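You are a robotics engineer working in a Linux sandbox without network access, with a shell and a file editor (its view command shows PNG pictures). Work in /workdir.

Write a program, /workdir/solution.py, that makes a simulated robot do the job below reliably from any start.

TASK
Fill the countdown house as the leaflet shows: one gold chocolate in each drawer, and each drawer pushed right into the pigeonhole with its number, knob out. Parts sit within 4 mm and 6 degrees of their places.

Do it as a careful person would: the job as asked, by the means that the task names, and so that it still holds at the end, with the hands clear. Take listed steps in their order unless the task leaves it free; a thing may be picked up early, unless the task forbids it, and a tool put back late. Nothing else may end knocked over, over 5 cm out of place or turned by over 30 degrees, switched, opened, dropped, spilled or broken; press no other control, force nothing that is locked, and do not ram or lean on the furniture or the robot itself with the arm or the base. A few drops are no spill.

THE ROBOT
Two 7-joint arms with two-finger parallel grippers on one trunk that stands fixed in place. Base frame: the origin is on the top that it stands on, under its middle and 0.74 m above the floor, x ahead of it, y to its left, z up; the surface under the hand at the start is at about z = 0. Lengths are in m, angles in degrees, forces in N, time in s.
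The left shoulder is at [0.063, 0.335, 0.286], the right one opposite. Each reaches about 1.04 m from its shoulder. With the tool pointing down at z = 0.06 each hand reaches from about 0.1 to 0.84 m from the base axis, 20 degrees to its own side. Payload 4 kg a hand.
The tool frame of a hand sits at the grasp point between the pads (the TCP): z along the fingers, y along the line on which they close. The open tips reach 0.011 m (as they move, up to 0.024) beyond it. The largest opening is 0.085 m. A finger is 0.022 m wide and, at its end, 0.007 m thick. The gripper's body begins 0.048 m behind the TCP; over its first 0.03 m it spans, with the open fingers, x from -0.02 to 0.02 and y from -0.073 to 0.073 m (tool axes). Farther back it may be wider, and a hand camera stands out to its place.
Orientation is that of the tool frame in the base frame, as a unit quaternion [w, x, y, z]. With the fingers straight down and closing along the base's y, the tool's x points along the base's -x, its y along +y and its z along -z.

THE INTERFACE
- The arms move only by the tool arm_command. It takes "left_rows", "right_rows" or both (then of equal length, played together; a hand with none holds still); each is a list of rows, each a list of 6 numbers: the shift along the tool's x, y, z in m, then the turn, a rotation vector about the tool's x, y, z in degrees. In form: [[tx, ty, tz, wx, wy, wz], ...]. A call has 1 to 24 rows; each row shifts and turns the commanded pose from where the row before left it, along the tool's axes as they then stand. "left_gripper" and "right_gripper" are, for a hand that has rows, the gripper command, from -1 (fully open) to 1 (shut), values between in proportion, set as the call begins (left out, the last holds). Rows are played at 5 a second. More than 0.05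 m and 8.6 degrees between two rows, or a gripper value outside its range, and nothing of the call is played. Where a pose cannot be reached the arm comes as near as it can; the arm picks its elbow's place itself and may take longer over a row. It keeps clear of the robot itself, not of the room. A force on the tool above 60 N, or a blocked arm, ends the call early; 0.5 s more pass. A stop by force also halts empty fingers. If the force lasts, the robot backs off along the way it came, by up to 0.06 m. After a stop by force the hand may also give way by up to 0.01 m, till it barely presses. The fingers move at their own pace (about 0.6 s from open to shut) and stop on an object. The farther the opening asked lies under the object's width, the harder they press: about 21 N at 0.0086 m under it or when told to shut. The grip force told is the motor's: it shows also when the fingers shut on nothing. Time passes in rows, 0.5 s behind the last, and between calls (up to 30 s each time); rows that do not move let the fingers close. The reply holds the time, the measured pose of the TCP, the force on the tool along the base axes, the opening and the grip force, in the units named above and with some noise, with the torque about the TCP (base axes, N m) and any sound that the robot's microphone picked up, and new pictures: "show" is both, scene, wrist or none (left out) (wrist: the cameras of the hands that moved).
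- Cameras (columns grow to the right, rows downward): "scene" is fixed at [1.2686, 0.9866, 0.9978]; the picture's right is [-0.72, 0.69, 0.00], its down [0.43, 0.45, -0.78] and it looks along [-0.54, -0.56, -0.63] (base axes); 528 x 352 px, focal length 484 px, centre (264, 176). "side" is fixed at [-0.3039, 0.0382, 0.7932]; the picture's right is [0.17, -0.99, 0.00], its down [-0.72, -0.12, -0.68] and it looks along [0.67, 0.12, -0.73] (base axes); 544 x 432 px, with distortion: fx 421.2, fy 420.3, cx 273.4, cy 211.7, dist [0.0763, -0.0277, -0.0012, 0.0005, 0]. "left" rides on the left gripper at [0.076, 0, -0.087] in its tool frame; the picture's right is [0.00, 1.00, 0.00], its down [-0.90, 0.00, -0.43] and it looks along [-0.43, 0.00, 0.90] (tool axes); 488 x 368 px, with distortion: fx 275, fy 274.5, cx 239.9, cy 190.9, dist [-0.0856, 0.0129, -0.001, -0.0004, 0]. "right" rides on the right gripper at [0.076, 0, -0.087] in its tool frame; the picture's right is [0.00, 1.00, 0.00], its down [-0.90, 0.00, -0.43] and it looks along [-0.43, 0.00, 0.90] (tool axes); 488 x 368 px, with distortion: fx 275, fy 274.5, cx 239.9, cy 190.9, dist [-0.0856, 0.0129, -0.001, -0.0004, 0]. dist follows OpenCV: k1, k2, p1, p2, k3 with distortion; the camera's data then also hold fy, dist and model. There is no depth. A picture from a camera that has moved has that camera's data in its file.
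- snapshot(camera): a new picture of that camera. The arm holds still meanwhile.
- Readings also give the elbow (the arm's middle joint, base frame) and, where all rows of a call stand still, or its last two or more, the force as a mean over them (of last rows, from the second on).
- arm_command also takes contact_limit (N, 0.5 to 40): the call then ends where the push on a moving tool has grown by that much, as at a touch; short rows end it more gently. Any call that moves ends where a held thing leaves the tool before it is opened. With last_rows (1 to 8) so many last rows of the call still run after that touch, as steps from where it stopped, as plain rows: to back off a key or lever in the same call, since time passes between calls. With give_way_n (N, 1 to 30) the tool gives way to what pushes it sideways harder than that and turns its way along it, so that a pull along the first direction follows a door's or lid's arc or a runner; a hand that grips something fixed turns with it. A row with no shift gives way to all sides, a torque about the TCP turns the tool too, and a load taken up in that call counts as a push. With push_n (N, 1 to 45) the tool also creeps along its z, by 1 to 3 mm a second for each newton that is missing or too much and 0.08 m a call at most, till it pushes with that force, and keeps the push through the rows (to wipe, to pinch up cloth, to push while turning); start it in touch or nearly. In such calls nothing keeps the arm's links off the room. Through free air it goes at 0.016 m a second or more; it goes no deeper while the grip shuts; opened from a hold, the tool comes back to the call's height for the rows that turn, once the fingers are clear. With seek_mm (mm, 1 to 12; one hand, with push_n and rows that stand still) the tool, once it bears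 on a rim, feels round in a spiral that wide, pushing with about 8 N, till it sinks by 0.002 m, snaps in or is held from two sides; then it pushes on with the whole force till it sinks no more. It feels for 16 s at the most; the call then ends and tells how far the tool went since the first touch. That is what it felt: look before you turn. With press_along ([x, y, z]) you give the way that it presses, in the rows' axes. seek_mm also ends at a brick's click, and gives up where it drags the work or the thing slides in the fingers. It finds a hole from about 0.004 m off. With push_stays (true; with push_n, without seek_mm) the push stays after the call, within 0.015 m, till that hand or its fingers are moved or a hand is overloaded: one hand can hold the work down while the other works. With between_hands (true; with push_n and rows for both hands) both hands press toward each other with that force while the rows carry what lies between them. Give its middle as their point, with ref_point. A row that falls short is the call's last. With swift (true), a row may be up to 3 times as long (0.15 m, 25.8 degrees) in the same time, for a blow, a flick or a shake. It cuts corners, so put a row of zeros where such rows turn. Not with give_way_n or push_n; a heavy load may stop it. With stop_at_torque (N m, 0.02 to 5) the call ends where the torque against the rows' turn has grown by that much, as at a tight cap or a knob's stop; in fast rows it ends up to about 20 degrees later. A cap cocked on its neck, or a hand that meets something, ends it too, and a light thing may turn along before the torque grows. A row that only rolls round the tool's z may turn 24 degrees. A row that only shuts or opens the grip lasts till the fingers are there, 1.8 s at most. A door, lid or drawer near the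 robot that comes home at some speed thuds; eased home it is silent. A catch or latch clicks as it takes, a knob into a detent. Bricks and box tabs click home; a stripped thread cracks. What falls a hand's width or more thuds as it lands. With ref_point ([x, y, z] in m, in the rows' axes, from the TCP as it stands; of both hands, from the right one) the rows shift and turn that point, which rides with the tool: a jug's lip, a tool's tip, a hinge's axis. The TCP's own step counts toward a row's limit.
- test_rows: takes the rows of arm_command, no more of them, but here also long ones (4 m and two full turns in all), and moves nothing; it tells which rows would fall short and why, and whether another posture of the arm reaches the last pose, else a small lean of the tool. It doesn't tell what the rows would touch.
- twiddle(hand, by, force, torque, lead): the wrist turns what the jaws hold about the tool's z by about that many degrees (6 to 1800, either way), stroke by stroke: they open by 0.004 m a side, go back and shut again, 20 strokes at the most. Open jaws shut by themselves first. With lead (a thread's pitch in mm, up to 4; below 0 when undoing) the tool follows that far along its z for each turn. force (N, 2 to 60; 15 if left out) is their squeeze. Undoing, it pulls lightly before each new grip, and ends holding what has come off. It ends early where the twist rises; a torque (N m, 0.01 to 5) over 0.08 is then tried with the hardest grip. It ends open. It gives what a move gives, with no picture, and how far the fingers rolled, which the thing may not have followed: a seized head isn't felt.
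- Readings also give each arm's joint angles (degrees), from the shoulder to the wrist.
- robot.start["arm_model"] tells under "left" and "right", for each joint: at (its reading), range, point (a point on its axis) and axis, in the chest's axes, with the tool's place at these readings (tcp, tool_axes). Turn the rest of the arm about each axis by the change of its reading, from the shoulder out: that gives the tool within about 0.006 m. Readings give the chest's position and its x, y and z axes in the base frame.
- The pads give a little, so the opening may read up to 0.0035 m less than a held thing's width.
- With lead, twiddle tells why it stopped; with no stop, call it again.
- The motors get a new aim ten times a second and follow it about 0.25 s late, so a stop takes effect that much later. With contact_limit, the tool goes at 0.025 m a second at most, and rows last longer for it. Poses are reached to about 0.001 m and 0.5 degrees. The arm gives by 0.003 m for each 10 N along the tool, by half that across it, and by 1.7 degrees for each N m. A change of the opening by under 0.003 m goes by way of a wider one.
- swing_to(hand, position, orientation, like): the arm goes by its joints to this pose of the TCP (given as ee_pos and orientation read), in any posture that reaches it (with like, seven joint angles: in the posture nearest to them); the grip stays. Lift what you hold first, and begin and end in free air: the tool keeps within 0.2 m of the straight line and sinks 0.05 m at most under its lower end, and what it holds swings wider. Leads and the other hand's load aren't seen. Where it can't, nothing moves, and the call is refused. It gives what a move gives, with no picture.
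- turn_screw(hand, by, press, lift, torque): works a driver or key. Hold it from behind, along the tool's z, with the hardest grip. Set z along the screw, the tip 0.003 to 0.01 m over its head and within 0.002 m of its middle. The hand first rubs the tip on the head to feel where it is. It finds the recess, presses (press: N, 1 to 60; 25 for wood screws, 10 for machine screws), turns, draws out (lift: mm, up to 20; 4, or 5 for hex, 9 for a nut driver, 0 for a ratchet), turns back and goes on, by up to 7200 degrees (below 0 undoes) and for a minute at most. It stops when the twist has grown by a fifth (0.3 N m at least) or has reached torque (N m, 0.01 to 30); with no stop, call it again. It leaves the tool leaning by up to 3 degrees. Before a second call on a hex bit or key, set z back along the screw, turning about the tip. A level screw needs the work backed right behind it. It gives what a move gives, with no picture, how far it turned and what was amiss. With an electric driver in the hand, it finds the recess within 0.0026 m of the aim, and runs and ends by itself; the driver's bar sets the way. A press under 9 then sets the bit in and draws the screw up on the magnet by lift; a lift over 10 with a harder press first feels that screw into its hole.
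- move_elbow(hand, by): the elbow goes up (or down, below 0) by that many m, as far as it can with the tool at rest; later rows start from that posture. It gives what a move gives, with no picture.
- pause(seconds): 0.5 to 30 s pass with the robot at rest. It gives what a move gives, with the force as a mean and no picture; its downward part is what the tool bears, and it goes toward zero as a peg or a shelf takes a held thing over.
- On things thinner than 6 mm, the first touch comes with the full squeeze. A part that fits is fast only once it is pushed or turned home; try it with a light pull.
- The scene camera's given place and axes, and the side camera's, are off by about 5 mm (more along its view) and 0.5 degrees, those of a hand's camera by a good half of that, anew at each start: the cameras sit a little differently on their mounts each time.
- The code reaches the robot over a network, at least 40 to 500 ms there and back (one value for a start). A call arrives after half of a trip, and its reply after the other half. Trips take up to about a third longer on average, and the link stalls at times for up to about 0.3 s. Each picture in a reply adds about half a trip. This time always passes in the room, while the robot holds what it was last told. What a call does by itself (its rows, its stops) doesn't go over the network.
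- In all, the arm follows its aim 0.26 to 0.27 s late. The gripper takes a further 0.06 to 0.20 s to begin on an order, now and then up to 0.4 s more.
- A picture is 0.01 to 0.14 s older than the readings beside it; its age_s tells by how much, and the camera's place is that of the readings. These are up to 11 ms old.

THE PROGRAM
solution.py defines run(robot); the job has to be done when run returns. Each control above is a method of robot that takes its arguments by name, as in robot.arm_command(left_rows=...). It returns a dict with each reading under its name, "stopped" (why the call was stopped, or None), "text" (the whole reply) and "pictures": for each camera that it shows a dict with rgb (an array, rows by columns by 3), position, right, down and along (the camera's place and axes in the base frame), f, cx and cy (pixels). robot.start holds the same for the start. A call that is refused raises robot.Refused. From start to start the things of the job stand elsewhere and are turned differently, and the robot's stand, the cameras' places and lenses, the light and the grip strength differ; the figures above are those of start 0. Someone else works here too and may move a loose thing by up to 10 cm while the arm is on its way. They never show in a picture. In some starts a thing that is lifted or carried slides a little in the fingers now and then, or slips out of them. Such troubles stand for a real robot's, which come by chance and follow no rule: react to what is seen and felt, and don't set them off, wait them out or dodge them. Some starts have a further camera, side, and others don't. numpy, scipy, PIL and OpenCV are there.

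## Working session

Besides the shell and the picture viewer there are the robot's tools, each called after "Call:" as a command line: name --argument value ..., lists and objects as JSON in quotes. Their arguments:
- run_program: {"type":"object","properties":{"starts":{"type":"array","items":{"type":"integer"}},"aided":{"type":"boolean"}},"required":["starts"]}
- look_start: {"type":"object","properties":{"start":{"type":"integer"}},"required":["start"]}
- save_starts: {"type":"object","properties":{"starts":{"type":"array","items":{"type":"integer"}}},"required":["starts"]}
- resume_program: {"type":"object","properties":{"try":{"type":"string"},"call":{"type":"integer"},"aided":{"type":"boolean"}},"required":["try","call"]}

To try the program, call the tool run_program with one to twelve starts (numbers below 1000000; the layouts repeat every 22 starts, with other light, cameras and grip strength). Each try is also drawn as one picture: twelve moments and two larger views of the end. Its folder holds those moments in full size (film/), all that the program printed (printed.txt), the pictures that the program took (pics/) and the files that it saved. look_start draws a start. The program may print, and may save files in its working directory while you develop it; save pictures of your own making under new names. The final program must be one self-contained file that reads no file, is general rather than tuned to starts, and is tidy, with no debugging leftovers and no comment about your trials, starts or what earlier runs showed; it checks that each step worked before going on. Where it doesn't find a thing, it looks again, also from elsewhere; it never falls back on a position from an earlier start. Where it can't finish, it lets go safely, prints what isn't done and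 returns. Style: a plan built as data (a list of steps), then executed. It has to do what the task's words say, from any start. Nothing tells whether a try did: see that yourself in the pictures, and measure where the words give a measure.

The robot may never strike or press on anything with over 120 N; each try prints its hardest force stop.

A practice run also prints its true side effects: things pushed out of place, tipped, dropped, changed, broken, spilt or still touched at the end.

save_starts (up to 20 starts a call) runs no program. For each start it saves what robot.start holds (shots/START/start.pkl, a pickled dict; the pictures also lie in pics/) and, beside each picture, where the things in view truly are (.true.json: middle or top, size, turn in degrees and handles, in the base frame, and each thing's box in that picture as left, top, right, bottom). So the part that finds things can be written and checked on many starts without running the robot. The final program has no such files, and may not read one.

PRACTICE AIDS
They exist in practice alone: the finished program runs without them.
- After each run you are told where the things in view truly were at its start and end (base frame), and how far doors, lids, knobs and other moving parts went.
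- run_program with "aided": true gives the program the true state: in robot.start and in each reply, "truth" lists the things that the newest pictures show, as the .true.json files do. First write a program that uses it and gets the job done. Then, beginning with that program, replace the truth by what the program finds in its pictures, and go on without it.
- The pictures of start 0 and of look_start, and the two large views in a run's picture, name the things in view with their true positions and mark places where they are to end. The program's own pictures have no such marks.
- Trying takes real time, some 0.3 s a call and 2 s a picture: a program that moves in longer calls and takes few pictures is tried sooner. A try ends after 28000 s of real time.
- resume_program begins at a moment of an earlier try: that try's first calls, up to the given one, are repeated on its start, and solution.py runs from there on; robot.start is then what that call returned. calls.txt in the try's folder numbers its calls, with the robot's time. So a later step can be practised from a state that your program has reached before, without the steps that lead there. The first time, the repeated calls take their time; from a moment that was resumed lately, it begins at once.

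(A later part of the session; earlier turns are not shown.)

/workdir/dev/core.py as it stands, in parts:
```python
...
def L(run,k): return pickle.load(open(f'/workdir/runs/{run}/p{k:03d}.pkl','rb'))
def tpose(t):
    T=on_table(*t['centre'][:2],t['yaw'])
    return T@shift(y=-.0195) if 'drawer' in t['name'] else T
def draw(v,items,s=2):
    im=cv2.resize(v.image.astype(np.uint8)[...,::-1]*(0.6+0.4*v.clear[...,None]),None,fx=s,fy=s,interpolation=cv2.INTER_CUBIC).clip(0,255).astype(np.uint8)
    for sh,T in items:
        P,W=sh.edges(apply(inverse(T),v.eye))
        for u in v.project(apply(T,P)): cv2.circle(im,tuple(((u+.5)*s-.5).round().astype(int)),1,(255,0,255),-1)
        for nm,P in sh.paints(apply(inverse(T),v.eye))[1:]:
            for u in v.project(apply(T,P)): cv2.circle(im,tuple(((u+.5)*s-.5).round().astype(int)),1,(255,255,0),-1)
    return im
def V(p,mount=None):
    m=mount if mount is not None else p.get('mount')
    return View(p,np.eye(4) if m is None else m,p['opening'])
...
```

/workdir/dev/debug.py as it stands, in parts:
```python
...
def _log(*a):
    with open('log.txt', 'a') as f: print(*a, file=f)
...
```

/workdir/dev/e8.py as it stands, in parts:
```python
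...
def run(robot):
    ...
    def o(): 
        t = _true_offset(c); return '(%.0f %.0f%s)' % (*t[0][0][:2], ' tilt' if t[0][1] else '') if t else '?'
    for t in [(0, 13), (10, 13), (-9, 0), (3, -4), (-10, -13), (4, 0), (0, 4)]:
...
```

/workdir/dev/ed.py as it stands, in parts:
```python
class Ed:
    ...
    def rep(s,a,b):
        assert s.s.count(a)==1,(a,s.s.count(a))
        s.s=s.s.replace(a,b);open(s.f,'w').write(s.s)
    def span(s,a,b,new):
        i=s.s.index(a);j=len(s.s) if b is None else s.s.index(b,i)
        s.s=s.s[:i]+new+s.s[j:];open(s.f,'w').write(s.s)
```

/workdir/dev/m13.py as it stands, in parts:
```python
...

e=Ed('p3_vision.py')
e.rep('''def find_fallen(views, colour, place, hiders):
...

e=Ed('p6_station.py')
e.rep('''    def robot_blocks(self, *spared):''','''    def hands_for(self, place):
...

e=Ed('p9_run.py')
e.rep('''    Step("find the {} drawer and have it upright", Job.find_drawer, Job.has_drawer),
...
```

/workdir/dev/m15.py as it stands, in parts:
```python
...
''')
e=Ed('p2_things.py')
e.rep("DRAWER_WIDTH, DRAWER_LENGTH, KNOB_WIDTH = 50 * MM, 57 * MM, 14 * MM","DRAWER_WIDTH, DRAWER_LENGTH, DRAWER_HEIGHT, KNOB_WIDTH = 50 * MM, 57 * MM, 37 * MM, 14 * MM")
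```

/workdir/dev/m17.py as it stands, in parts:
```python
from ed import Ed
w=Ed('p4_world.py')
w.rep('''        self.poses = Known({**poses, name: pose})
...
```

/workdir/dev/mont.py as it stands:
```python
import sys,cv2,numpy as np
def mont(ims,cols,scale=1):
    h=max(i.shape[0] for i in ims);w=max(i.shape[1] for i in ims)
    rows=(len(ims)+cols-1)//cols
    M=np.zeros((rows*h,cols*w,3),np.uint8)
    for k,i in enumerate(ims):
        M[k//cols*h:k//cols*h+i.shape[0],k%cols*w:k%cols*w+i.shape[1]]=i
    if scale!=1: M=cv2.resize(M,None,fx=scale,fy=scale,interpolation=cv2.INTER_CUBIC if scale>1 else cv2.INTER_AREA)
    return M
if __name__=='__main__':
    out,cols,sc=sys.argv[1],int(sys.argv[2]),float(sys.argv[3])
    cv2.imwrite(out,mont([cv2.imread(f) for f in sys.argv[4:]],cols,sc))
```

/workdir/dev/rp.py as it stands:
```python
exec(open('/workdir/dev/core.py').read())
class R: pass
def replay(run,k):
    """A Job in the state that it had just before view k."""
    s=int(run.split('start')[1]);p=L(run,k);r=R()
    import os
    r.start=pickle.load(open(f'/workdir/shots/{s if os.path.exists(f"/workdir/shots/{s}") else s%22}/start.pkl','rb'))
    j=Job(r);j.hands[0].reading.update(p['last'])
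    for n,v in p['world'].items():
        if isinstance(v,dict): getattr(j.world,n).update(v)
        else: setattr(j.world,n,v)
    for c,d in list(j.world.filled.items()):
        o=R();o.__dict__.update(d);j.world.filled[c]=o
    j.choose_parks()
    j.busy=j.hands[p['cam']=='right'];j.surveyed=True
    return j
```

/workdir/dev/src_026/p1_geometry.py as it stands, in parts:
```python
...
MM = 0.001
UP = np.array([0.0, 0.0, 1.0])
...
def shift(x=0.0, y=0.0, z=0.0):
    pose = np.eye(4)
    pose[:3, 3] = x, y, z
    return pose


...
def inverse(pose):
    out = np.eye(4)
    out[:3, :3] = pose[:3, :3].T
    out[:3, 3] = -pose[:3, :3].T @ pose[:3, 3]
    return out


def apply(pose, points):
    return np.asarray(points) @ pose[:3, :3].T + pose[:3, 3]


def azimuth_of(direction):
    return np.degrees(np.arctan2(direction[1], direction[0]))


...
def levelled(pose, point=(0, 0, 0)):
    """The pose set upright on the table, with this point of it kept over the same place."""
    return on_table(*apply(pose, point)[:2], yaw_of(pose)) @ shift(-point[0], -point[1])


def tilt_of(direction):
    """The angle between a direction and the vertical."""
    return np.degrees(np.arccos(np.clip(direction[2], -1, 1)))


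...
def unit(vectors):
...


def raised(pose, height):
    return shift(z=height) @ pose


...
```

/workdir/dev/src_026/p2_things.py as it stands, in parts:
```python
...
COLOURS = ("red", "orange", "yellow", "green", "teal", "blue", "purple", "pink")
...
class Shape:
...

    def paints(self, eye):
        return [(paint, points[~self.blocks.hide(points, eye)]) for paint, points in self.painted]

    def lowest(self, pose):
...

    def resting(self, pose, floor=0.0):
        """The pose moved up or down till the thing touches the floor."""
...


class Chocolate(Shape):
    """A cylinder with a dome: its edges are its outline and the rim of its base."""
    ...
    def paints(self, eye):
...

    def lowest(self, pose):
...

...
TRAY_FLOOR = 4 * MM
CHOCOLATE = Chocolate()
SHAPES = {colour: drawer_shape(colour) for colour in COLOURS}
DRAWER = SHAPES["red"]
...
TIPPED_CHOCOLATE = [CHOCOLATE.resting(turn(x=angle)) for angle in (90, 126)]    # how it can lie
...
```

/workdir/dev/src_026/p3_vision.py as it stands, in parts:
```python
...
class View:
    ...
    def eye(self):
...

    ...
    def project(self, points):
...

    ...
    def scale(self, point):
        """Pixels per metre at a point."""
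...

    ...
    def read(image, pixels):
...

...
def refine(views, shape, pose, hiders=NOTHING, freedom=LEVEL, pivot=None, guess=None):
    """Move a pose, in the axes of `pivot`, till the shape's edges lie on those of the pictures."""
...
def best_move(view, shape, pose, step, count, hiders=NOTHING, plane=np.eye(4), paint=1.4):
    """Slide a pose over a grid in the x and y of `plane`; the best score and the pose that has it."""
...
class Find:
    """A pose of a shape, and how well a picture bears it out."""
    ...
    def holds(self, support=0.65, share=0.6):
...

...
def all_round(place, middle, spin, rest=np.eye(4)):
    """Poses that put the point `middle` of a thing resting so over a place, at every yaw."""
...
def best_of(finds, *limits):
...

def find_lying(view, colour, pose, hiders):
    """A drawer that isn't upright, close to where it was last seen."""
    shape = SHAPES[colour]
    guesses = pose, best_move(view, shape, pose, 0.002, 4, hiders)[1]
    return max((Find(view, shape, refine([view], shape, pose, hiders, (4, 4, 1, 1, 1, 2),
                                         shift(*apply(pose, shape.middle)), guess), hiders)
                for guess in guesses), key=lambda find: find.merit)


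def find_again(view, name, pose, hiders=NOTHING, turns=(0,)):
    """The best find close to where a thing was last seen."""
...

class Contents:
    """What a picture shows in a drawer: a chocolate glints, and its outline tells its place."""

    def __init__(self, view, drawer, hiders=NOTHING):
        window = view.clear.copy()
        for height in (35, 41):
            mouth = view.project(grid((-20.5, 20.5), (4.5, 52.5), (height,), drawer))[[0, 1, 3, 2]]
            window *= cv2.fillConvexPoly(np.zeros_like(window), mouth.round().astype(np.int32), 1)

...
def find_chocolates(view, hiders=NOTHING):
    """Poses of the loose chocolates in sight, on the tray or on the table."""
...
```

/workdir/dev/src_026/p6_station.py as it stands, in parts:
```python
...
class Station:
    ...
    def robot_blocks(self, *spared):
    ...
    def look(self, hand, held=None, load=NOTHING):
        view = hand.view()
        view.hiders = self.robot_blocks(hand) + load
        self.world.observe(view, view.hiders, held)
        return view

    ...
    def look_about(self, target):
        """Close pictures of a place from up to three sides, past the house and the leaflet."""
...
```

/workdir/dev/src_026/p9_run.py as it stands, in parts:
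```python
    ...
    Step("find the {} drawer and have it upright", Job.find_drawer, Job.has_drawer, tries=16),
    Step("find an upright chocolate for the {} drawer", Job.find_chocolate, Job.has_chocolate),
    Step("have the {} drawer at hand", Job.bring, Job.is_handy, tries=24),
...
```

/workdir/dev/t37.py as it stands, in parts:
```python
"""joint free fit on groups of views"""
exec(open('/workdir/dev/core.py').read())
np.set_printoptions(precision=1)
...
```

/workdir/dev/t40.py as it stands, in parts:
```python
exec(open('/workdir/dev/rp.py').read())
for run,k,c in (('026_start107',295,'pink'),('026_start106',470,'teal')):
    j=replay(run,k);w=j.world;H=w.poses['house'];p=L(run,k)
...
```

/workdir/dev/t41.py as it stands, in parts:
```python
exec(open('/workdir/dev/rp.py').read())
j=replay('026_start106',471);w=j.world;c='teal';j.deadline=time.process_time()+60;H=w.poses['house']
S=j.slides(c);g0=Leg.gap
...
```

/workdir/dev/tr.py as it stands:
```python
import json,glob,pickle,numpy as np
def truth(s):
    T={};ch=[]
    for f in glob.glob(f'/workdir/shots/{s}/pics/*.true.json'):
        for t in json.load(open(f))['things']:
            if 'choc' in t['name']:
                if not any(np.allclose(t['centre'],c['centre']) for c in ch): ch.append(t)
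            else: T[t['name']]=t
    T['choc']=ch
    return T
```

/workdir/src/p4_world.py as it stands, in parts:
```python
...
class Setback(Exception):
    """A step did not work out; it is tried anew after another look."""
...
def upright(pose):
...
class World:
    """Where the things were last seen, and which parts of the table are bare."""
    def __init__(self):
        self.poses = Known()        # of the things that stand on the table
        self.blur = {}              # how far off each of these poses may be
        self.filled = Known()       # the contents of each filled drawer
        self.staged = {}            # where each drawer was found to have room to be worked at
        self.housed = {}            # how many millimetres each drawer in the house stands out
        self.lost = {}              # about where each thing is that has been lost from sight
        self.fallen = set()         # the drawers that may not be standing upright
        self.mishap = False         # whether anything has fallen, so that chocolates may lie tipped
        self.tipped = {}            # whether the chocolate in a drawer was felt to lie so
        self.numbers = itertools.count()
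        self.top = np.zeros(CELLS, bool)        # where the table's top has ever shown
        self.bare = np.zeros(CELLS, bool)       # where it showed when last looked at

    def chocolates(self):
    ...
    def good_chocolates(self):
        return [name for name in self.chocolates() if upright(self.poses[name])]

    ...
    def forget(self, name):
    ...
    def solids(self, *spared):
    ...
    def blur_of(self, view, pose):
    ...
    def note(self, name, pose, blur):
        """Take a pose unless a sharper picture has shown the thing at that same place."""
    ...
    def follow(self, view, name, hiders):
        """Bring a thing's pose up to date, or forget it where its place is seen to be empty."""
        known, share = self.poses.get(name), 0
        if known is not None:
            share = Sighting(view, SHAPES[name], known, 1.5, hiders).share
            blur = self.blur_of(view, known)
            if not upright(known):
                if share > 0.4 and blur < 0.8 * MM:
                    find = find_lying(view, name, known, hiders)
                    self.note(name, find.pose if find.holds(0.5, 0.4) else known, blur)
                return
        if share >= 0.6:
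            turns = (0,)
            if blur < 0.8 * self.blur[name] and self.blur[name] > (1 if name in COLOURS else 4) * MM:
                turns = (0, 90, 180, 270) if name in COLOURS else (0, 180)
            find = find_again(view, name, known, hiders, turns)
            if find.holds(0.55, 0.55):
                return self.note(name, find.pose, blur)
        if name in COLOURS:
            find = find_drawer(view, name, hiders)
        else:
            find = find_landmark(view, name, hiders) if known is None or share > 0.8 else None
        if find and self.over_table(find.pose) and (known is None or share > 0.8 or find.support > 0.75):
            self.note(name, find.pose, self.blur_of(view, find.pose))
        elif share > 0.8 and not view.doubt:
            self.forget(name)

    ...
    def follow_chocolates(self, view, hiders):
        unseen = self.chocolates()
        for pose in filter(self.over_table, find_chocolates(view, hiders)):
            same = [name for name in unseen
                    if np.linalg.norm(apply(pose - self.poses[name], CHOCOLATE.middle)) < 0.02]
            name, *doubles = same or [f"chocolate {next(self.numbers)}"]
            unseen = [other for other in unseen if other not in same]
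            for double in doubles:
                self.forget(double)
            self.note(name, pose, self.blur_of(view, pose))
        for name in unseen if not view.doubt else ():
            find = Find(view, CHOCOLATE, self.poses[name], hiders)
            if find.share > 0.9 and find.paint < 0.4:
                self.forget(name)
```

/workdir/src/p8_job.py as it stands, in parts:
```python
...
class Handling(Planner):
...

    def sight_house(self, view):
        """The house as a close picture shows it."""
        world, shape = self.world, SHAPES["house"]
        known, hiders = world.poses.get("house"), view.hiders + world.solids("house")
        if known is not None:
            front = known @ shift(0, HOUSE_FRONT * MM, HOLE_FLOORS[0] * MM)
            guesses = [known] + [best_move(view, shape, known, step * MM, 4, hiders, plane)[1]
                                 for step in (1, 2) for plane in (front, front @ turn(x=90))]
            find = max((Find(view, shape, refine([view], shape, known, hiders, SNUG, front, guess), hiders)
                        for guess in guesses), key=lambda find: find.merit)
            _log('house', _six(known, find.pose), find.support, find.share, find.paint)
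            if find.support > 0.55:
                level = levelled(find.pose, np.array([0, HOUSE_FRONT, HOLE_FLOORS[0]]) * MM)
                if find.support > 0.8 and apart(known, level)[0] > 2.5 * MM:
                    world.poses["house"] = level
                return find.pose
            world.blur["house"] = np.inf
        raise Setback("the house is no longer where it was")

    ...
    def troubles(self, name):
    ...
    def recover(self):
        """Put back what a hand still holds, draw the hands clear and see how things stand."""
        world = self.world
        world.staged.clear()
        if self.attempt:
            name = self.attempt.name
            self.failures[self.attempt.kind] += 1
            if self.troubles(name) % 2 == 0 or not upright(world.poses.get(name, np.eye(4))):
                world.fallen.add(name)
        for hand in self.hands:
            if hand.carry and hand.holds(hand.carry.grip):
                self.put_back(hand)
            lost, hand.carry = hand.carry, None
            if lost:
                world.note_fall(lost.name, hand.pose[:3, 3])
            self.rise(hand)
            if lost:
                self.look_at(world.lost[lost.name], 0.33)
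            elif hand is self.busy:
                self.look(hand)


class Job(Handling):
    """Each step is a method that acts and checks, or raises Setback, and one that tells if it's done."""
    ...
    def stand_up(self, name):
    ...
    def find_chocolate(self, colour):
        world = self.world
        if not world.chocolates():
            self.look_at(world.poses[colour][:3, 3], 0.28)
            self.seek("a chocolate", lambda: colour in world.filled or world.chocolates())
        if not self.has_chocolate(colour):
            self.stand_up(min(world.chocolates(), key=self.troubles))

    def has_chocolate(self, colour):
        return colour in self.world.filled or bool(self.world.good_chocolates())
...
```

```bash
cd /workdir/dev; export OMP_NUM_THREADS=1; cat > t42.py <<'EOF'
exec(open('/workdir/dev/core.py').read())
D=pickle.load(open('tipped.pkl','rb'))
from collections import defaultdict
G=defaultdict(list)
for run,k,tilt,yaw,c,sc in D: G[run,tilt,c].append((k,sc))
ims=[]
for (run,tilt,c),ks in G.items():
    print(run,tilt,c,len(ks),[k for k,_ in ks])
    r=run.replace('_','_start');done=[]
    for k,sc in ks:
        p=L(r,k);v=V(p);d=unit(v.eye-np.array(c))
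        if any(d@e>0.985 for e in done) or len(done)>=6: continue
        if not done: print([t for t in p['truth'] if 'choc' in t['name'] and t['tilt']>15])
        done.append(d);u=v.project(np.array(c)).round().astype(int);h=int(v.scale(np.array(c))*.025)
        im=cv2.copyMakeBorder(np.asarray(p['rgb'])[...,::-1].astype(np.uint8),99,99,99,99,0)[u[1]+99-h:u[1]+99+h,u[0]+99-h:u[0]+99+h]
        im=cv2.resize(im,(200,200),interpolation=cv2.INTER_CUBIC);cv2.putText(im,f'{run} {k} {tilt}',(3,14),0,.45,(0,0,255),1);cv2.putText(im,'%.0f %.0f'%(azimuth_of(d),tilt_of(d)),(3,194),0,.45,(0,0,255),1);ims.append(im)
while len(ims)%6: ims.append(ims[0]*0)
cv2.imwrite('a.png',np.vstack([np.hstack(ims[i:i+6]) for i in range(0,len(ims),6)]))
EOF
python t42.py
```

```text
022_15 22 (0.349, 0.078, 0.018) 1 [52]
[{'name': 'gold chocolate', 'centre': [0.349, 0.078, 0.018], 'size': [0.024, 0.024, 0.021], 'yaw': -73.0, 'tilt': 22, 'foot_top_z': [0.002, 0.033]}]
022_18 92 (0.348, 0.049, 0.016) 7 [87, 94, 125, 155, 159, 166, 167]
[{'name': 'gold chocolate', 'centre': [0.372, -0.181, 0.014], 'size': [0.024, 0.024, 0.021], 'yaw': 160.0, 'tilt': 126, 'foot_top_z': [-0.006, 0.034]}, {'name': 'gold chocolate', 'centre': [0.348, 0.049, 0.016], 'size': [0.024, 0.024, 0.021], 'yaw': -130.0, 'tilt': 92, 'foot_top_z': [-0.002, 0.033]}]
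026_106 92 (0.347, -0.154, 0.012) 72 [22, 32, 35, 44, 45, 55, 79, 80, 90, 107, 124, 141, 158, 175, 192, 241, 258, 292, 309, 352, 353, 356, 357, 358, 359, 360, 361, 364, 365, 366, 367, 368, 374, 375, 386, 387, 389, 390, 391, 392, 393, 394, 397, 398, 399, 400, 407, 408, 410, 415, 416, 417, 421, 422, 428, 432, 433, 438, 439, 444, 449, 450, 451, 452, 454, 455, 456, 457, 467, 468, 469, 470]
[{'name': 'gold chocolate', 'centre': [0.347, -0.154, 0.012], 'size': [0.024, 0.024, 0.021], 'yaw': 87.0, 'tilt': 92, 'foot_top_z': [-0.003, 0.026]}]
026_107 92 (0.528, -0.213, 0.012) 8 [60, 62, 64, 65, 70, 71, 72, 75]
[{'name': 'gold chocolate', 'centre': [0.528, -0.213, 0.012], 'size': [0.024, 0.024, 0.021], 'yaw': -124.0, 'tilt': 92, 'foot_top_z': [-0.006, 0.029]}]
026_107 126 (0.528, -0.212, 0.011) 13 [77, 168, 252, 255, 257, 258, 259, 260, 261, 262, 263, 272, 279]
[{'name': 'gold chocolate', 'centre': [0.528, -0.212, 0.011], 'size': [0.024, 0.024, 0.021], 'yaw': -160.0, 'tilt': 126, 'foot_top_z': [-0.009, 0.031]}]
026_107 92 (0.347, 0.08, 0.012) 1 [197]
[{'name': 'gold chocolate', 'centre': [0.528, -0.212, 0.011], 'size': [0.024, 0.024, 0.021], 'yaw': -160.0, 'tilt': 126, 'foot_top_z': [-0.009, 0.031]}, {'name': 'gold chocolate', 'centre': [0.263, -0.124, 0.102], 'size': [0.024, 0.024, 0.021], 'yaw': 26.0, 'tilt': 92, 'foot_top_z': [0.084, 0.119]}, {'name': 'gold chocolate', 'centre': [0.347, 0.08, 0.012], 'size': [0.024, 0.024, 0.021], 'yaw': -135.0, 'tilt': 92, 'foot_top_z': [-0.003, 0.026]}]
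```

View /workdir/dev/a.png

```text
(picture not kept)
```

```bash
cd /workdir/dev; export OMP_NUM_THREADS=1; grep -n "def hindrances\|PROUD" ../src/*.py | head; cat > t43.py <<'EOF'
exec(open('/workdir/dev/core.py').read())
def find_tipped(views, pose, hiders):
    place, poses = apply(pose, CHOCOLATE.middle), [levelled(pose, CHOCOLATE.middle)]
    poses += [pose for rest in TIPPED_CHOCOLATE for pose in all_round(place, CHOCOLATE.middle, 24, rest)]
    def fitted(pose):
        pose = np.median([best_move(view, CHOCOLATE, pose, 0.002, 5, hiders)[1] for view in views], axis=0)
        for _ in range(2):
            pose = refine(views, CHOCOLATE, pose, hiders, (20, 20, 3, 0, 0, 20), shift(*apply(pose, CHOCOLATE.middle)))
        finds=[Find(view, CHOCOLATE, refine([view], CHOCOLATE, pose, hiders, (.5, .5, .5, 0, 0, 0)), hiders) for view in views]
        return np.mean([f.support for f in finds]), pose
    return sorted(map(fitted, poses), key=lambda f:-f[0])
sets=[('022_start18',(87,94,155),(0.348,0.049,0.016),92),('022_start18',(87,166),(0.348,0.049,0.016),92),('026_start106',(44,90,361),(0.347,-0.154,0.012),92),('026_start106',(44,90),(0.347,-0.154,0.012),92),('026_start107',(60,62,64),(0.528,-0.213,0.012),92),('026_start107',(60,62),(0.528,-0.213,0.012),92),('026_start107',(77,168,255),(0.528,-0.212,0.011),126),('026_start107',(77,255),(0.528,-0.212,0.011),126),('026_start107',(77,),(0.528,-0.212,0.011),126)]
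ims=[];rng=np.random.default_rng(0)
for r,ks,c,tilt in sets:
    views=[V(L(r,k)) for k in ks];j=replay(r,ks[0]);hid=j.world.solids(*j.world.chocolates(),*COLOURS)
    t=time.process_time();F=find_tipped(views,shift(*(np.array(c)+rng.normal(0,.003,3))*(1,1,0)),hid)
    print(r,ks,tilt,'%.1fs'%(time.process_time()-t))
    seen=[]
    for s,P in F:
        if all(P[:3,2]@q<.95 for q in seen) and len(seen)<3:
            seen.append(P[:3,2]);print('    %.2f tilt %.0f az %.0f'%(s,tilt_of(P[:3,2]),azimuth_of(P[:3,2])),(apply(P,(0,0,.0105))-c)*1000)
    for v in views:
        im=draw(v,[(CHOCOLATE,F[0][1])],4);u=((v.project(np.array(c))+.5)*4).round().astype(int)
        ims.append(cv2.copyMakeBorder(im,200,200,200,200,0)[u[1]+100:u[1]+300,u[0]+100:u[0]+300])
while len(ims)%7: ims.append(ims[0]*0)
cv2.imwrite('a.png',np.vstack([np.hstack(ims[i:i+7]) for i in range(0,len(ims),7)]))
EOF
python t43.py
```

```text
../src/p7_plans.py:65:PROUD = 2.1 * MM            # how much higher the fingers then stop on a tipped one
../src/p7_plans.py:342:    def hindrances(self, colour):
../src/p8_job.py:335:            world.tipped[colour] = world.tipped.get(colour) or high > PROUDTraceback (most recent call last):
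  File "/workdir/dev/t43.py", line 15, in <module>
    views=[V(L(r,k)) for k in ks];j=replay(r,ks[0]);hid=j.world.solids(*j.world.chocolates(),*COLOURS)
                                    ^^^^^^
NameError: name 'replay' is not defined. Did you mean: 'replace'?
```

View /workdir/dev/a.png

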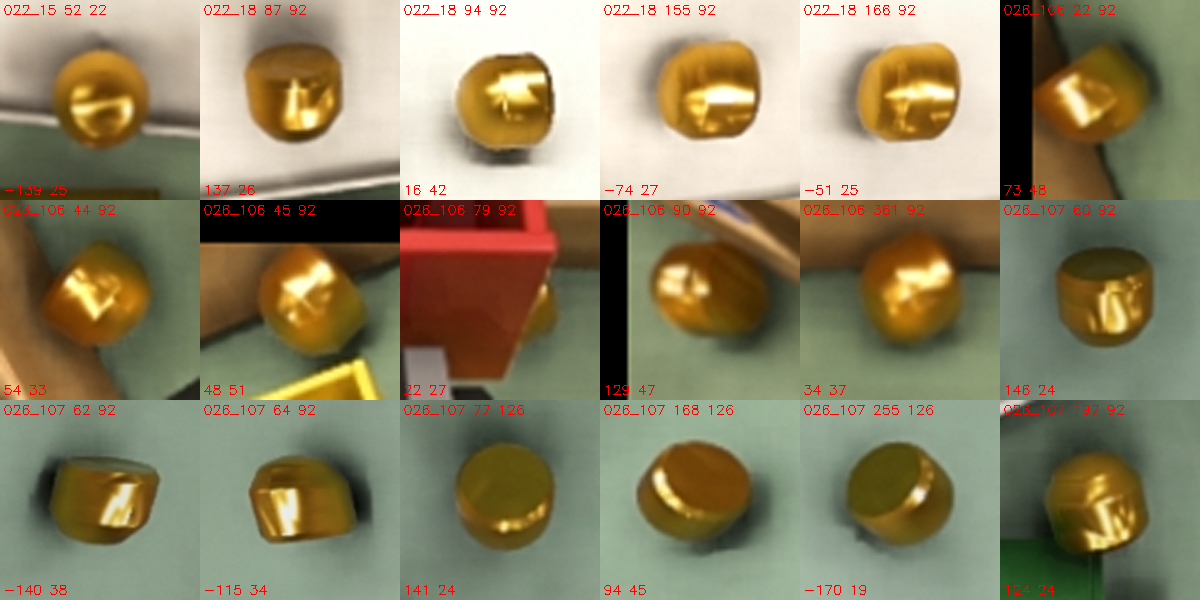

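```bash
cd /workdir/dev; export OMP_NUM_THREADS=1; sed -i '1s/core.py/rp.py/' t43.py; python t43.py
```

```text
022_start18 (87, 94, 155) 92 1.4s
    0.81 tilt 90 az -38 [-0.43 -1.32 -2.35]
    0.74 tilt 90 az -149 [-5.43 -1.34 -2.58]
    0.71 tilt 0 az 0 [-2.49  0.23 -4.76]
022_start18 (87, 166) 92 0.9s
    0.83 tilt 90 az -38 [-0.23 -1.59 -1.91]
    0.81 tilt 90 az -117 [-4.04 -1.   -6.11]
    0.75 tilt 90 az 59 [-2.05  2.53 -5.11]
026_start106 (44, 90, 361) 92 1.3s
    0.69 tilt 90 az -21 [-1.59 -2.16  1.06]
    0.69 tilt 90 az 66 [-1.28  4.07 -2.11]
    0.67 tilt 126 az -129 [-4.76 -2.76 -1.31]
026_start106 (44, 90) 92 0.9s
    0.85 tilt 126 az 63 [-3.83  3.05 -2.66]
    0.75 tilt 126 az -156 [-5.75 -0.61 -4.15]
    0.74 tilt 126 az -41 [-0.63 -3.67 -0.51]
026_start107 (60, 62, 64) 92 1.3s
    0.72 tilt 90 az -38 [ 2.39 -0.73 -2.25]
    0.72 tilt 0 az 0 [0.45 0.71 0.6 ]
    0.68 tilt 90 az -126 [-1.53 -4.41 -5.26]
026_start107 (60, 62) 92 0.9s
    0.79 tilt 90 az 117 [-0.83  2.85 -4.93]
    0.76 tilt 90 az -40 [ 2.51 -0.87 -1.95]
    0.72 tilt 90 az -103 [-1.34 -3.11 -2.34]
026_start107 (77, 168, 255) 126 1.3s
    0.81 tilt 90 az 110 [-2.9   4.45  3.42]
    0.76 tilt 126 az -37 [ 2.83 -0.39 -2.17]
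    0.73 tilt 90 az -112 [-1.32 -2.62 -1.49]
026_start107 (77, 255) 126 0.9s
    0.93 tilt 126 az -38 [ 2.79 -0.42 -2.1 ]
    0.90 tilt 90 az 103 [-1.43  4.5   0.28]
    0.83 tilt 0 az 0 [-0.17  1.72  4.56]
026_start107 (77,) 126 0.4s
    0.98 tilt 126 az -38 [ 3.75 -1.36 -4.7 ]
    0.89 tilt 90 az -140 [-1.77 -2.17 -3.56]
    0.86 tilt 90 az 121 [-1.99  3.69 -0.45]
```

View /workdir/dev/a.png

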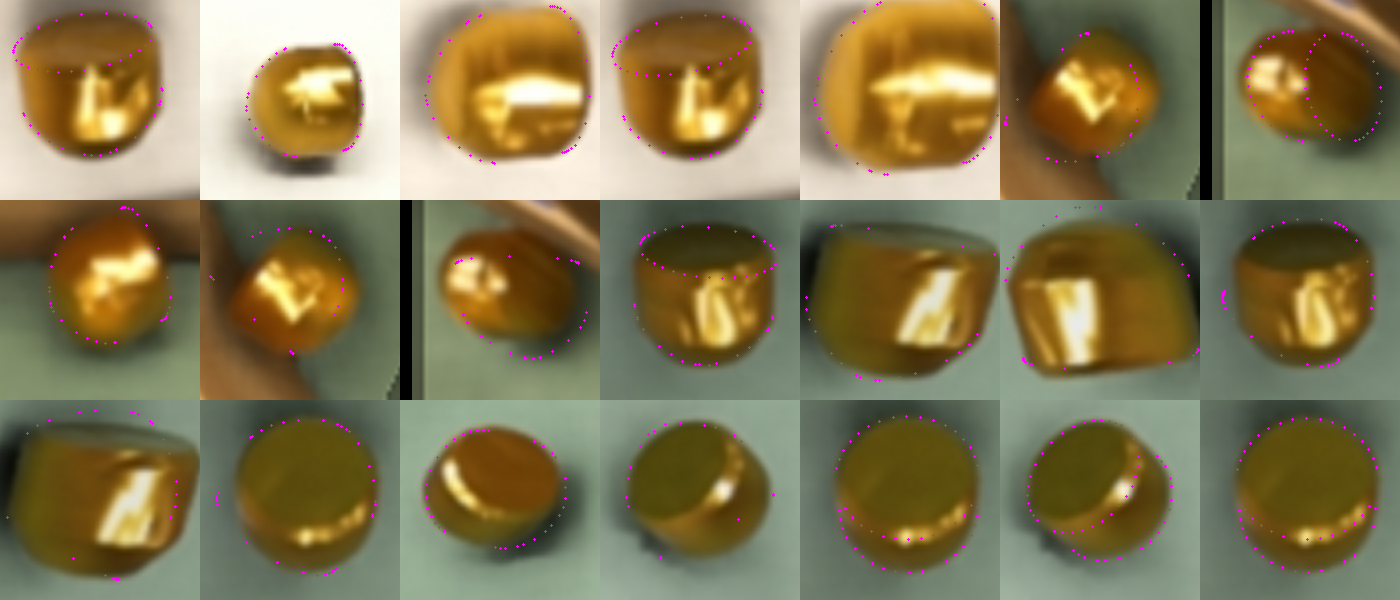

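```bash
cd /workdir/dev; export OMP_NUM_THREADS=1; python - <<'EOF'
s=open('t43.py').read()
s=s.replace("def find_tipped(","""def _edges(self, eye):
        ray = unit(self.middle - eye)
        across = unit(np.cross(ray, (1.0, 0.01, 0.0)))
        outward = self.CIRCLE[:, :1] * across + self.CIRCLE[:, 1:2] * np.cross(ray, across)
        rings = unit(outward * (1, 1, 0))[:, None] * self.PROFILE[:, :1] + UP * self.PROFILE[:, 1:]
        sight = unit(rings - eye)
        outermost = (sight * outward[:, None]).sum(axis=2).argmax(axis=1)
        loop = rings[np.arange(len(rings)), outermost][np.r_[:len(rings), 0]]
        ways = np.cross(ray, outward)[np.r_[:len(rings), 0]]
        run = np.r_[0, np.cumsum(np.linalg.norm(np.cross(np.diff(loop, axis=0), ray), axis=1))]
        even = np.linspace(0, run[-1], len(rings), endpoint=False)
        loop, ways = (np.transpose([np.interp(even, run, c) for c in a.T]) for a in (loop, ways))
        rim = self.CIRCLE[(self.CIRCLE @ ray < -0.2) & (ray[2] > 0.2)]
        return (np.vstack([loop, rim * self.PROFILE[0, 0]]), np.vstack([unit(ways), np.cross(UP, rim)]))
Chocolate.edges=_edges
def find_tipped(""",1)
open('t43.py','w').write(s)
EOF
python t43.py
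```

```text
022_start18 (87, 94, 155) 92 1.4s
    0.88 tilt 90 az -41 [-0.74 -1.17 -2.51]
    0.73 tilt 90 az -62 [-1.14 -2.03 -1.63]
    0.72 tilt 90 az -165 [-5.72 -0.12 -1.8 ]
022_start18 (87, 166) 92 0.9s
    0.84 tilt 90 az -39 [-0.58 -1.38 -2.16]
    0.73 tilt 126 az 41 [-0.44  2.39 -4.6 ]
    0.71 tilt 126 az -141 [-4.38 -1.15 -4.16]
026_start106 (44, 90, 361) 92 1.4s
    0.69 tilt 90 az -15 [-0.54 -2.13  1.14]
    0.65 tilt 0 az 0 [-3.09 -0.71  0.46]
    0.64 tilt 90 az 56 [ 0.11  3.99 -0.93]
026_start106 (44, 90) 92 0.9s
    0.76 tilt 90 az -26 [ 1.1  -0.51 -1.41]
    0.75 tilt 90 az -177 [-4.13 -5.5  -2.73]
    0.75 tilt 90 az 126 [-3.28 -0.75 -2.28]
026_start107 (60, 62, 64) 92 1.5s
    0.80 tilt 90 az -32 [ 1.35 -0.22 -1.42]
    0.69 tilt 90 az -163 [-1.65 -0.77 -4.32]
    0.69 tilt 90 az -124 [-1.46 -4.23 -4.15]
026_start107 (60, 62) 92 1.0s
    0.75 tilt 90 az -31 [ 1.74 -0.09 -1.57]
    0.72 tilt 126 az 1 [ 2.94  1.04 -3.68]
    0.71 tilt 0 az 0 [0.5  0.76 0.92]
026_start107 (77, 168, 255) 126 1.5s
    0.80 tilt 126 az -43 [ 0.9  -0.51  3.03]
    0.73 tilt 90 az 81 [-1.04  4.81  3.62]
    0.70 tilt 90 az 124 [-3.3   4.54  4.12]
026_start107 (77, 255) 126 1.0s
    0.95 tilt 126 az -38 [ 2.75 -0.29 -1.8 ]
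    0.85 tilt 0 az 0 [-0.2   1.77  4.63]
    0.78 tilt 90 az 111 [-2.28  4.8   2.91]
026_start107 (77,) 126 0.5s
    0.98 tilt 126 az -38 [ 3.59 -1.13 -4.15]
    0.86 tilt 0 az 0 [1.35 0.71 1.02]
    0.81 tilt 90 az 111 [-2.63  5.03  3.59]
```

View /workdir/dev/a.png

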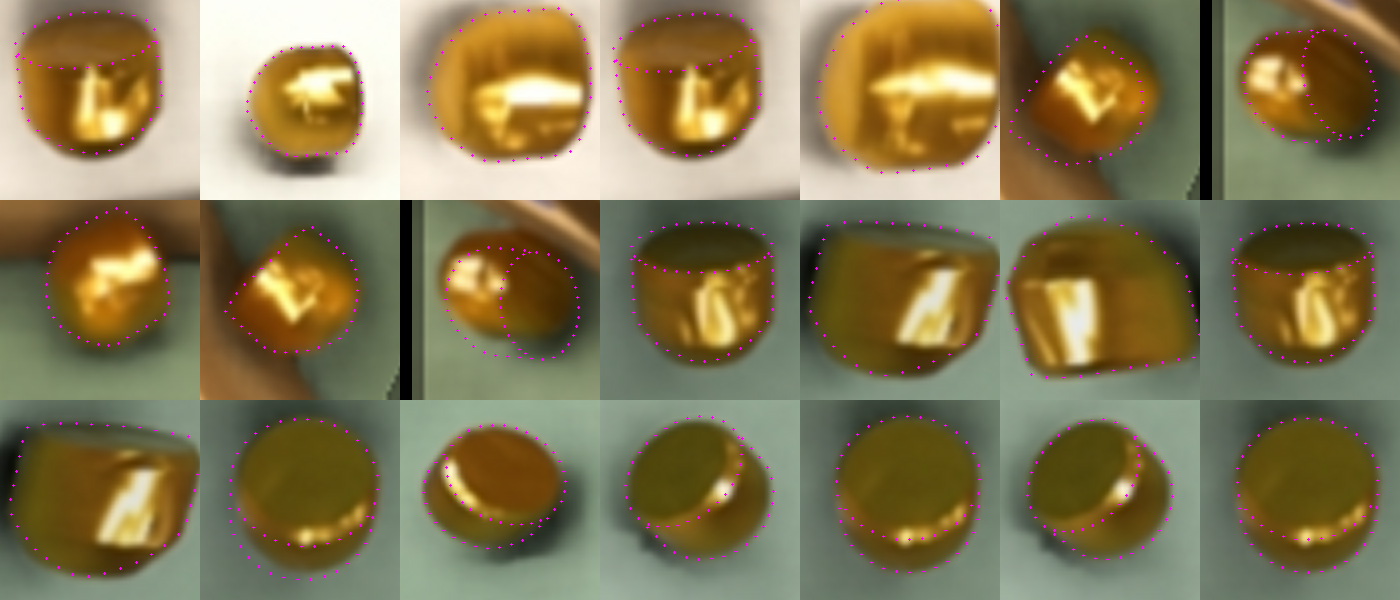

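```bash
cd /workdir/dev; export OMP_NUM_THREADS=1; cat > t44.py <<'EOF'
src=open('t43.py').read().split("Chocolate.edges=_edges")[0];exec(src)
import glob
old=Chocolate.edges
files=sorted(glob.glob('/workdir/runs/02[56]*/p*.pkl'));rng=np.random.default_rng(int(sys.argv[1]));rng.shuffle(files)
res={0:[],1:[]};con={0:[],1:[]};n=0;t0=time.time()
for f in files:
    if time.time()-t0>200: break
    p=pickle.load(open(f,'rb'))
    if p['mount'] is None or not p['truth'] or p['tool'][2,3]>.2: continue
    run=f.split('/')[-2];k=int(f.split('/')[-1][1:-4]);v=V(p);w=World()
    for nme,val in p['world'].items():
        if isinstance(val,dict): getattr(w,nme).update(val)
        else: setattr(w,nme,val)
    T=[t for t in p['truth'] if 'choc' in t['name']]
    if not T: continue
    C=np.array([t['centre'] for t in T]);n+=1
    for i,e in enumerate((old,_edges)):
        Chocolate.edges=e
        for P in find_chocolates(v,w.solids(*w.chocolates())):
            m=apply(P,(0,0,.0105));d=np.linalg.norm((C-m)[:,:2],axis=1);a=d.argmin()
            res[i].append((d[a]*1000,T[a]['tilt'],tilt_of(P[:3,2]),v.scale(m)))
        for c in COLOURS:
            if c in w.poses and upright(w.poses[c]) and v.scale(w.poses[c][:3,3])>900:
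                fd=find_again(v,c,w.poses[c],w.solids(c))
                if not fd.holds(.6): continue
                ct=Contents(v,fd.pose,w.solids(c));d=np.linalg.norm((C-apply(fd.pose,DRAWER.middle))[:,:2],axis=1);a=d.argmin()
                D=[t for t in p['truth'] if t['name'].startswith(c) and 'drawer' in t['name']]
                if ct.share<.6 or not D: continue
                true=apply(inverse(tpose(D[0])),C[a])[:2]
                con[i].append((d[a]<.02,ct.full,ct.outline,np.linalg.norm(true-ct.pose[:2,3])*1000,T[a]['tilt']))
print(n,'views')
for i in (0,1):
    R=np.array(res[i]);ok=R[:,0]<15;U=ok&(R[:,1]<10);Tp=ok&(R[:,1]>60)&(R[:,3]>1100)
    print(i,'finds',len(R),'ghost',(~ok).sum(),'upright',U.sum(),'err',np.percentile(R[U,0],[50,90,99]),'false tipped',(R[U,2]>10).sum(),'tipped',Tp.sum(),'seen so',(R[Tp,2]>10).sum())
    K=np.array(con[i],float);F=K[:,0]>0
    print('  full',F.sum(),'seen',K[F,1].sum(),'outline',np.percentile(K[F,2],[0,5,50]),'err',np.percentile(K[F&(K[:,4]<10),3],[50,90,99]),'empty',(~F).sum(),'false',K[~F,1].sum())
EOF
python t44.py 0 > o1.txt 2>&1 & python t44.py 1 > o2.txt 2>&1; wait; cat o1.txt o2.txt
```

```text
397 views
0 finds 158 ghost 25 upright 78 err [1.21 3.42 6.1 ] false tipped 2 tipped 53 seen so 28
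  full 207 seen 205.0 outline [0.26 0.29 0.39] err [0.74 1.14 3.79] empty 226 false 8.0
1 finds 163 ghost 20 upright 82 err [1.02 2.67 4.54] false tipped 0 tipped 59 seen so 36
  full 207 seen 205.0 outline [0.28 0.29 0.39] err [0.76 1.18 3.35] empty 226 false 7.0
405 views
0 finds 169 ghost 24 upright 93 err [1.33 3.05 3.81] false tipped 2 tipped 48 seen so 24
  full 191 seen 190.0 outline [0.27 0.29 0.4 ] err [0.69 1.23 4.72] empty 242 false 9.0
1 finds 166 ghost 16 upright 95 err [1.32 2.79 3.69] false tipped 1 tipped 51 seen so 25
  full 191 seen 190.0 outline [0.27 0.29 0.4 ] err [0.73 1.16 3.83] empty 242 false 8.0
```

```bash
cd /workdir/dev; export OMP_NUM_THREADS=1; cat > m18.py <<'EOF'
from ed import Ed
t=Ed('p2_things.py')
t.span('''        outward = self.CIRCLE[:, :1] * across''','''    def paints(self, eye):
        return self.painted''','''        circle = np.vstack([self.CIRCLE, self.CIRCLE[:1]])
        outward = circle[:, :1] * across + circle[:, 1:2] * np.cross(ray, across)
        rings = unit(outward * (1, 1, 0))[:, None] * self.PROFILE[:, :1] + UP * self.PROFILE[:, 1:]
        outermost = (unit(rings - eye) * outward[:, None]).sum(axis=2).argmax(axis=1)
        loop = rings[np.arange(len(rings)), outermost]
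        run = np.r_[0, np.cumsum(np.linalg.norm(np.cross(np.diff(loop, axis=0), ray), axis=1))]
        even = np.linspace(0, run[-1], len(self.CIRCLE), endpoint=False)
        points, ways = (np.transpose([np.interp(even, run, column) for column in rows.T])
                        for rows in (loop, np.cross(ray, outward)))
        rim = self.CIRCLE[(self.CIRCLE @ ray < -0.2) & (ray[2] > 0.2)]
        return np.vstack([points, rim * self.PROFILE[0, 0]]), np.vstack([unit(ways), np.cross(UP, rim)])

''')
v=Ed('p3_vision.py')
v.rep('''def find_lying(view, colour, pose, hiders):
    """A drawer that isn't upright, close to where it was last seen."""
    shape = SHAPES[colour]
''','''def find_lying(view, shape, pose, hiders):
    """A thing that isn't upright, close to where it was last seen."""
''')
v.rep('''class Contents:''','''def find_tipped(views, last, hiders):
    """The pose of a chocolate that may have tipped, from several close pictures of it, or None."""
    place, floor = apply(last, CHOCOLATE.middle), TRAY_FLOOR * (CHOCOLATE.lowest(last) > TRAY_FLOOR / 2)
    poses = [shift(*place[:2])] + [pose for rest in TIPPED_CHOCOLATE
                                   for pose in all_round(place, CHOCOLATE.middle, 24, rest)]

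    def fitted(pose):
        pose = np.median([best_move(view, CHOCOLATE, raised(pose, floor), 0.002, 5, hiders)[1]
                          for view in views], axis=0)
        for _ in range(2):
            pose = refine(views, CHOCOLATE, pose, hiders, (20, 20, 3, 0, 0, 20),
                          shift(*apply(pose, CHOCOLATE.middle)))
        finds = [Find(view, CHOCOLATE, refine([view], CHOCOLATE, pose, hiders, (1, 1, 1, 0, 0, 0)), hiders)
                 for view in views]
        return np.mean([find.support for find in finds]) + 0.03 * (pose[2, 2] > 0.9), pose, finds

    _, pose, finds = max(map(fitted, poses), key=lambda fit: fit[0])
    return CHOCOLATE.resting(pose, floor) if best_of(finds, 0.7, 0.7) else None


class Contents:''')
w=Ed('p4_world.py')
w.rep('''find = find_lying(view, name, known, hiders)''','''find = find_lying(view, SHAPES[name], known, hiders)''')
w.rep('''        self.fallen = set()         # the drawers that may not be standing upright''','''        self.fallen = set()         # the things of which it isn't known how they lie''')
w.rep('''        return [name for name in self.chocolates() if upright(self.poses[name])]''',
'''        return [name for name in self.chocolates() if upright(self.poses[name]) and name not in self.fallen]''')
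w.rep('''                self.forget(double)
            self.note(name, pose, self.blur_of(view, pose))
''','''                self.forget(double)
            if same and name not in self.fallen and not upright(self.poses[name]):
                pose = find_lying(view, CHOCOLATE, self.poses[name], hiders).pose
            elif not upright(pose) or (self.mishap and not same):
                self.fallen.add(name)
            self.note(name, pose, self.blur_of(view, pose))
''')
w.rep('''            if find.share > 0.9 and find.paint < 0.4:
''','''            if find.share > 0.9 and find.paint < 0.4 and (upright(find.pose) or find.support < 0.5):
''')
s=Ed('p6_station.py')
s.rep('''        view.hiders = self.robot_blocks(hand) + load
''','''        view.hiders = self.robot_blocks(hand) + load
        self.world.mishap |= hand.carry is not None and not hand.holds(hand.carry.grip)
''')
j=Ed('p8_job.py')
j.rep('''    def sight_house(self, view):''','''    def examine_chocolate(self, name):
        """See from several sides how a chocolate lies."""
        world, last = self.world, self.world.poses[name]
        views = self.look_about(apply(last, CHOCOLATE.middle))
        last = world.poses.get(name, last)
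        hiders = world.solids(*world.chocolates()) + self.robot_blocks(*self.hands)
        pose = find_tipped(views, last, hiders) if views else last
        _log('examined', name, len(views), 0, pose is not None and (tilt_of(pose[:3, 2]), apply(pose, (0, 0, .0105)) * 1000), [(t['centre'], t['tilt']) for t in _T if 'choc' in t['name'] and np.linalg.norm(t['centre'] - last[:3, 3]) < .03])
        if pose is None:
            world.forget(name)
            raise Setback(f"{name} isn't seen where it was")
        world.poses[name], world.blur[name] = pose, 1.2 * MM
        world.fallen.discard(name)

    def sight_house(self, view):''')
j.rep('''            if self.troubles(name) % 2 == 0 or not upright(world.poses.get(name, np.eye(4))):
''','''            if name not in COLOURS or self.troubles(name) % 2 == 0 or not upright(
                    world.poses.get(name, np.eye(4))):
''')
j.rep('''        if not self.has_chocolate(colour):
            self.stand_up(min(world.chocolates(), key=self.troubles))
''','''        if not self.has_chocolate(colour):
            name = min(world.chocolates(), key=lambda name: (self.troubles(name), name not in world.fallen))
            (self.examine_chocolate if name in world.fallen else self.stand_up)(name)
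''')
r=Ed('p9_run.py')
r.rep('''Job.find_chocolate, Job.has_chocolate),''','''Job.find_chocolate, Job.has_chocolate,
         tries=20),''')
EOF
PYTHONPATH=. python m18.py; python - <<'EOF'
s=open('t43.py').read()
a=s.index('def _edges');b=s.index('sets=[')
s=s[:a]+s[b:]
a=s.index("    t=time.process_time();F=")
s=s[:a]+"""    P=find_tipped(views,shift(*(np.array(c)+rng.normal(0,.003,3))*(1,1,0)),hid)
    print(r,ks,tilt,P is not None and ('tilt %.0f az %.0f'%(tilt_of(P[:3,2]),azimuth_of(P[:3,2])),(apply(P,(0,0,.0105))-c)*1000))
"""
open('t45.py','w').write(s)
EOF
python t45.py
```

```text
022_start18 (87, 94, 155) 92 ('tilt 90 az -41', array([-0.74, -1.17, -4.1 ]))
022_start18 (87, 166) 92 ('tilt 90 az -47', array([-0.77, -1.77, -4.1 ]))
026_start106 (44, 90, 361) 92 ('tilt 0 az 0', array([-3.09, -0.71, -1.5 ]))
026_start106 (44, 90) 92 ('tilt 90 az 126', array([-3.38, -0.55, -0.1 ]))
026_start107 (60, 62, 64) 92 ('tilt 90 az -33', array([ 1.39, -0.18, -0.1 ]))
026_start107 (60, 62) 92 ('tilt 90 az -31', array([ 1.74, -0.09, -0.1 ]))
026_start107 (77, 168, 255) 126 ('tilt 126 az -43', array([ 0.9 , -0.51, -0.45]))
026_start107 (77, 255) 126 ('tilt 126 az -37', array([ 2.69, -0.3 , -0.45]))
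026_start107 (77,) 126 ('tilt 126 az -38', array([ 3.78, -1.22, -0.45]))
```

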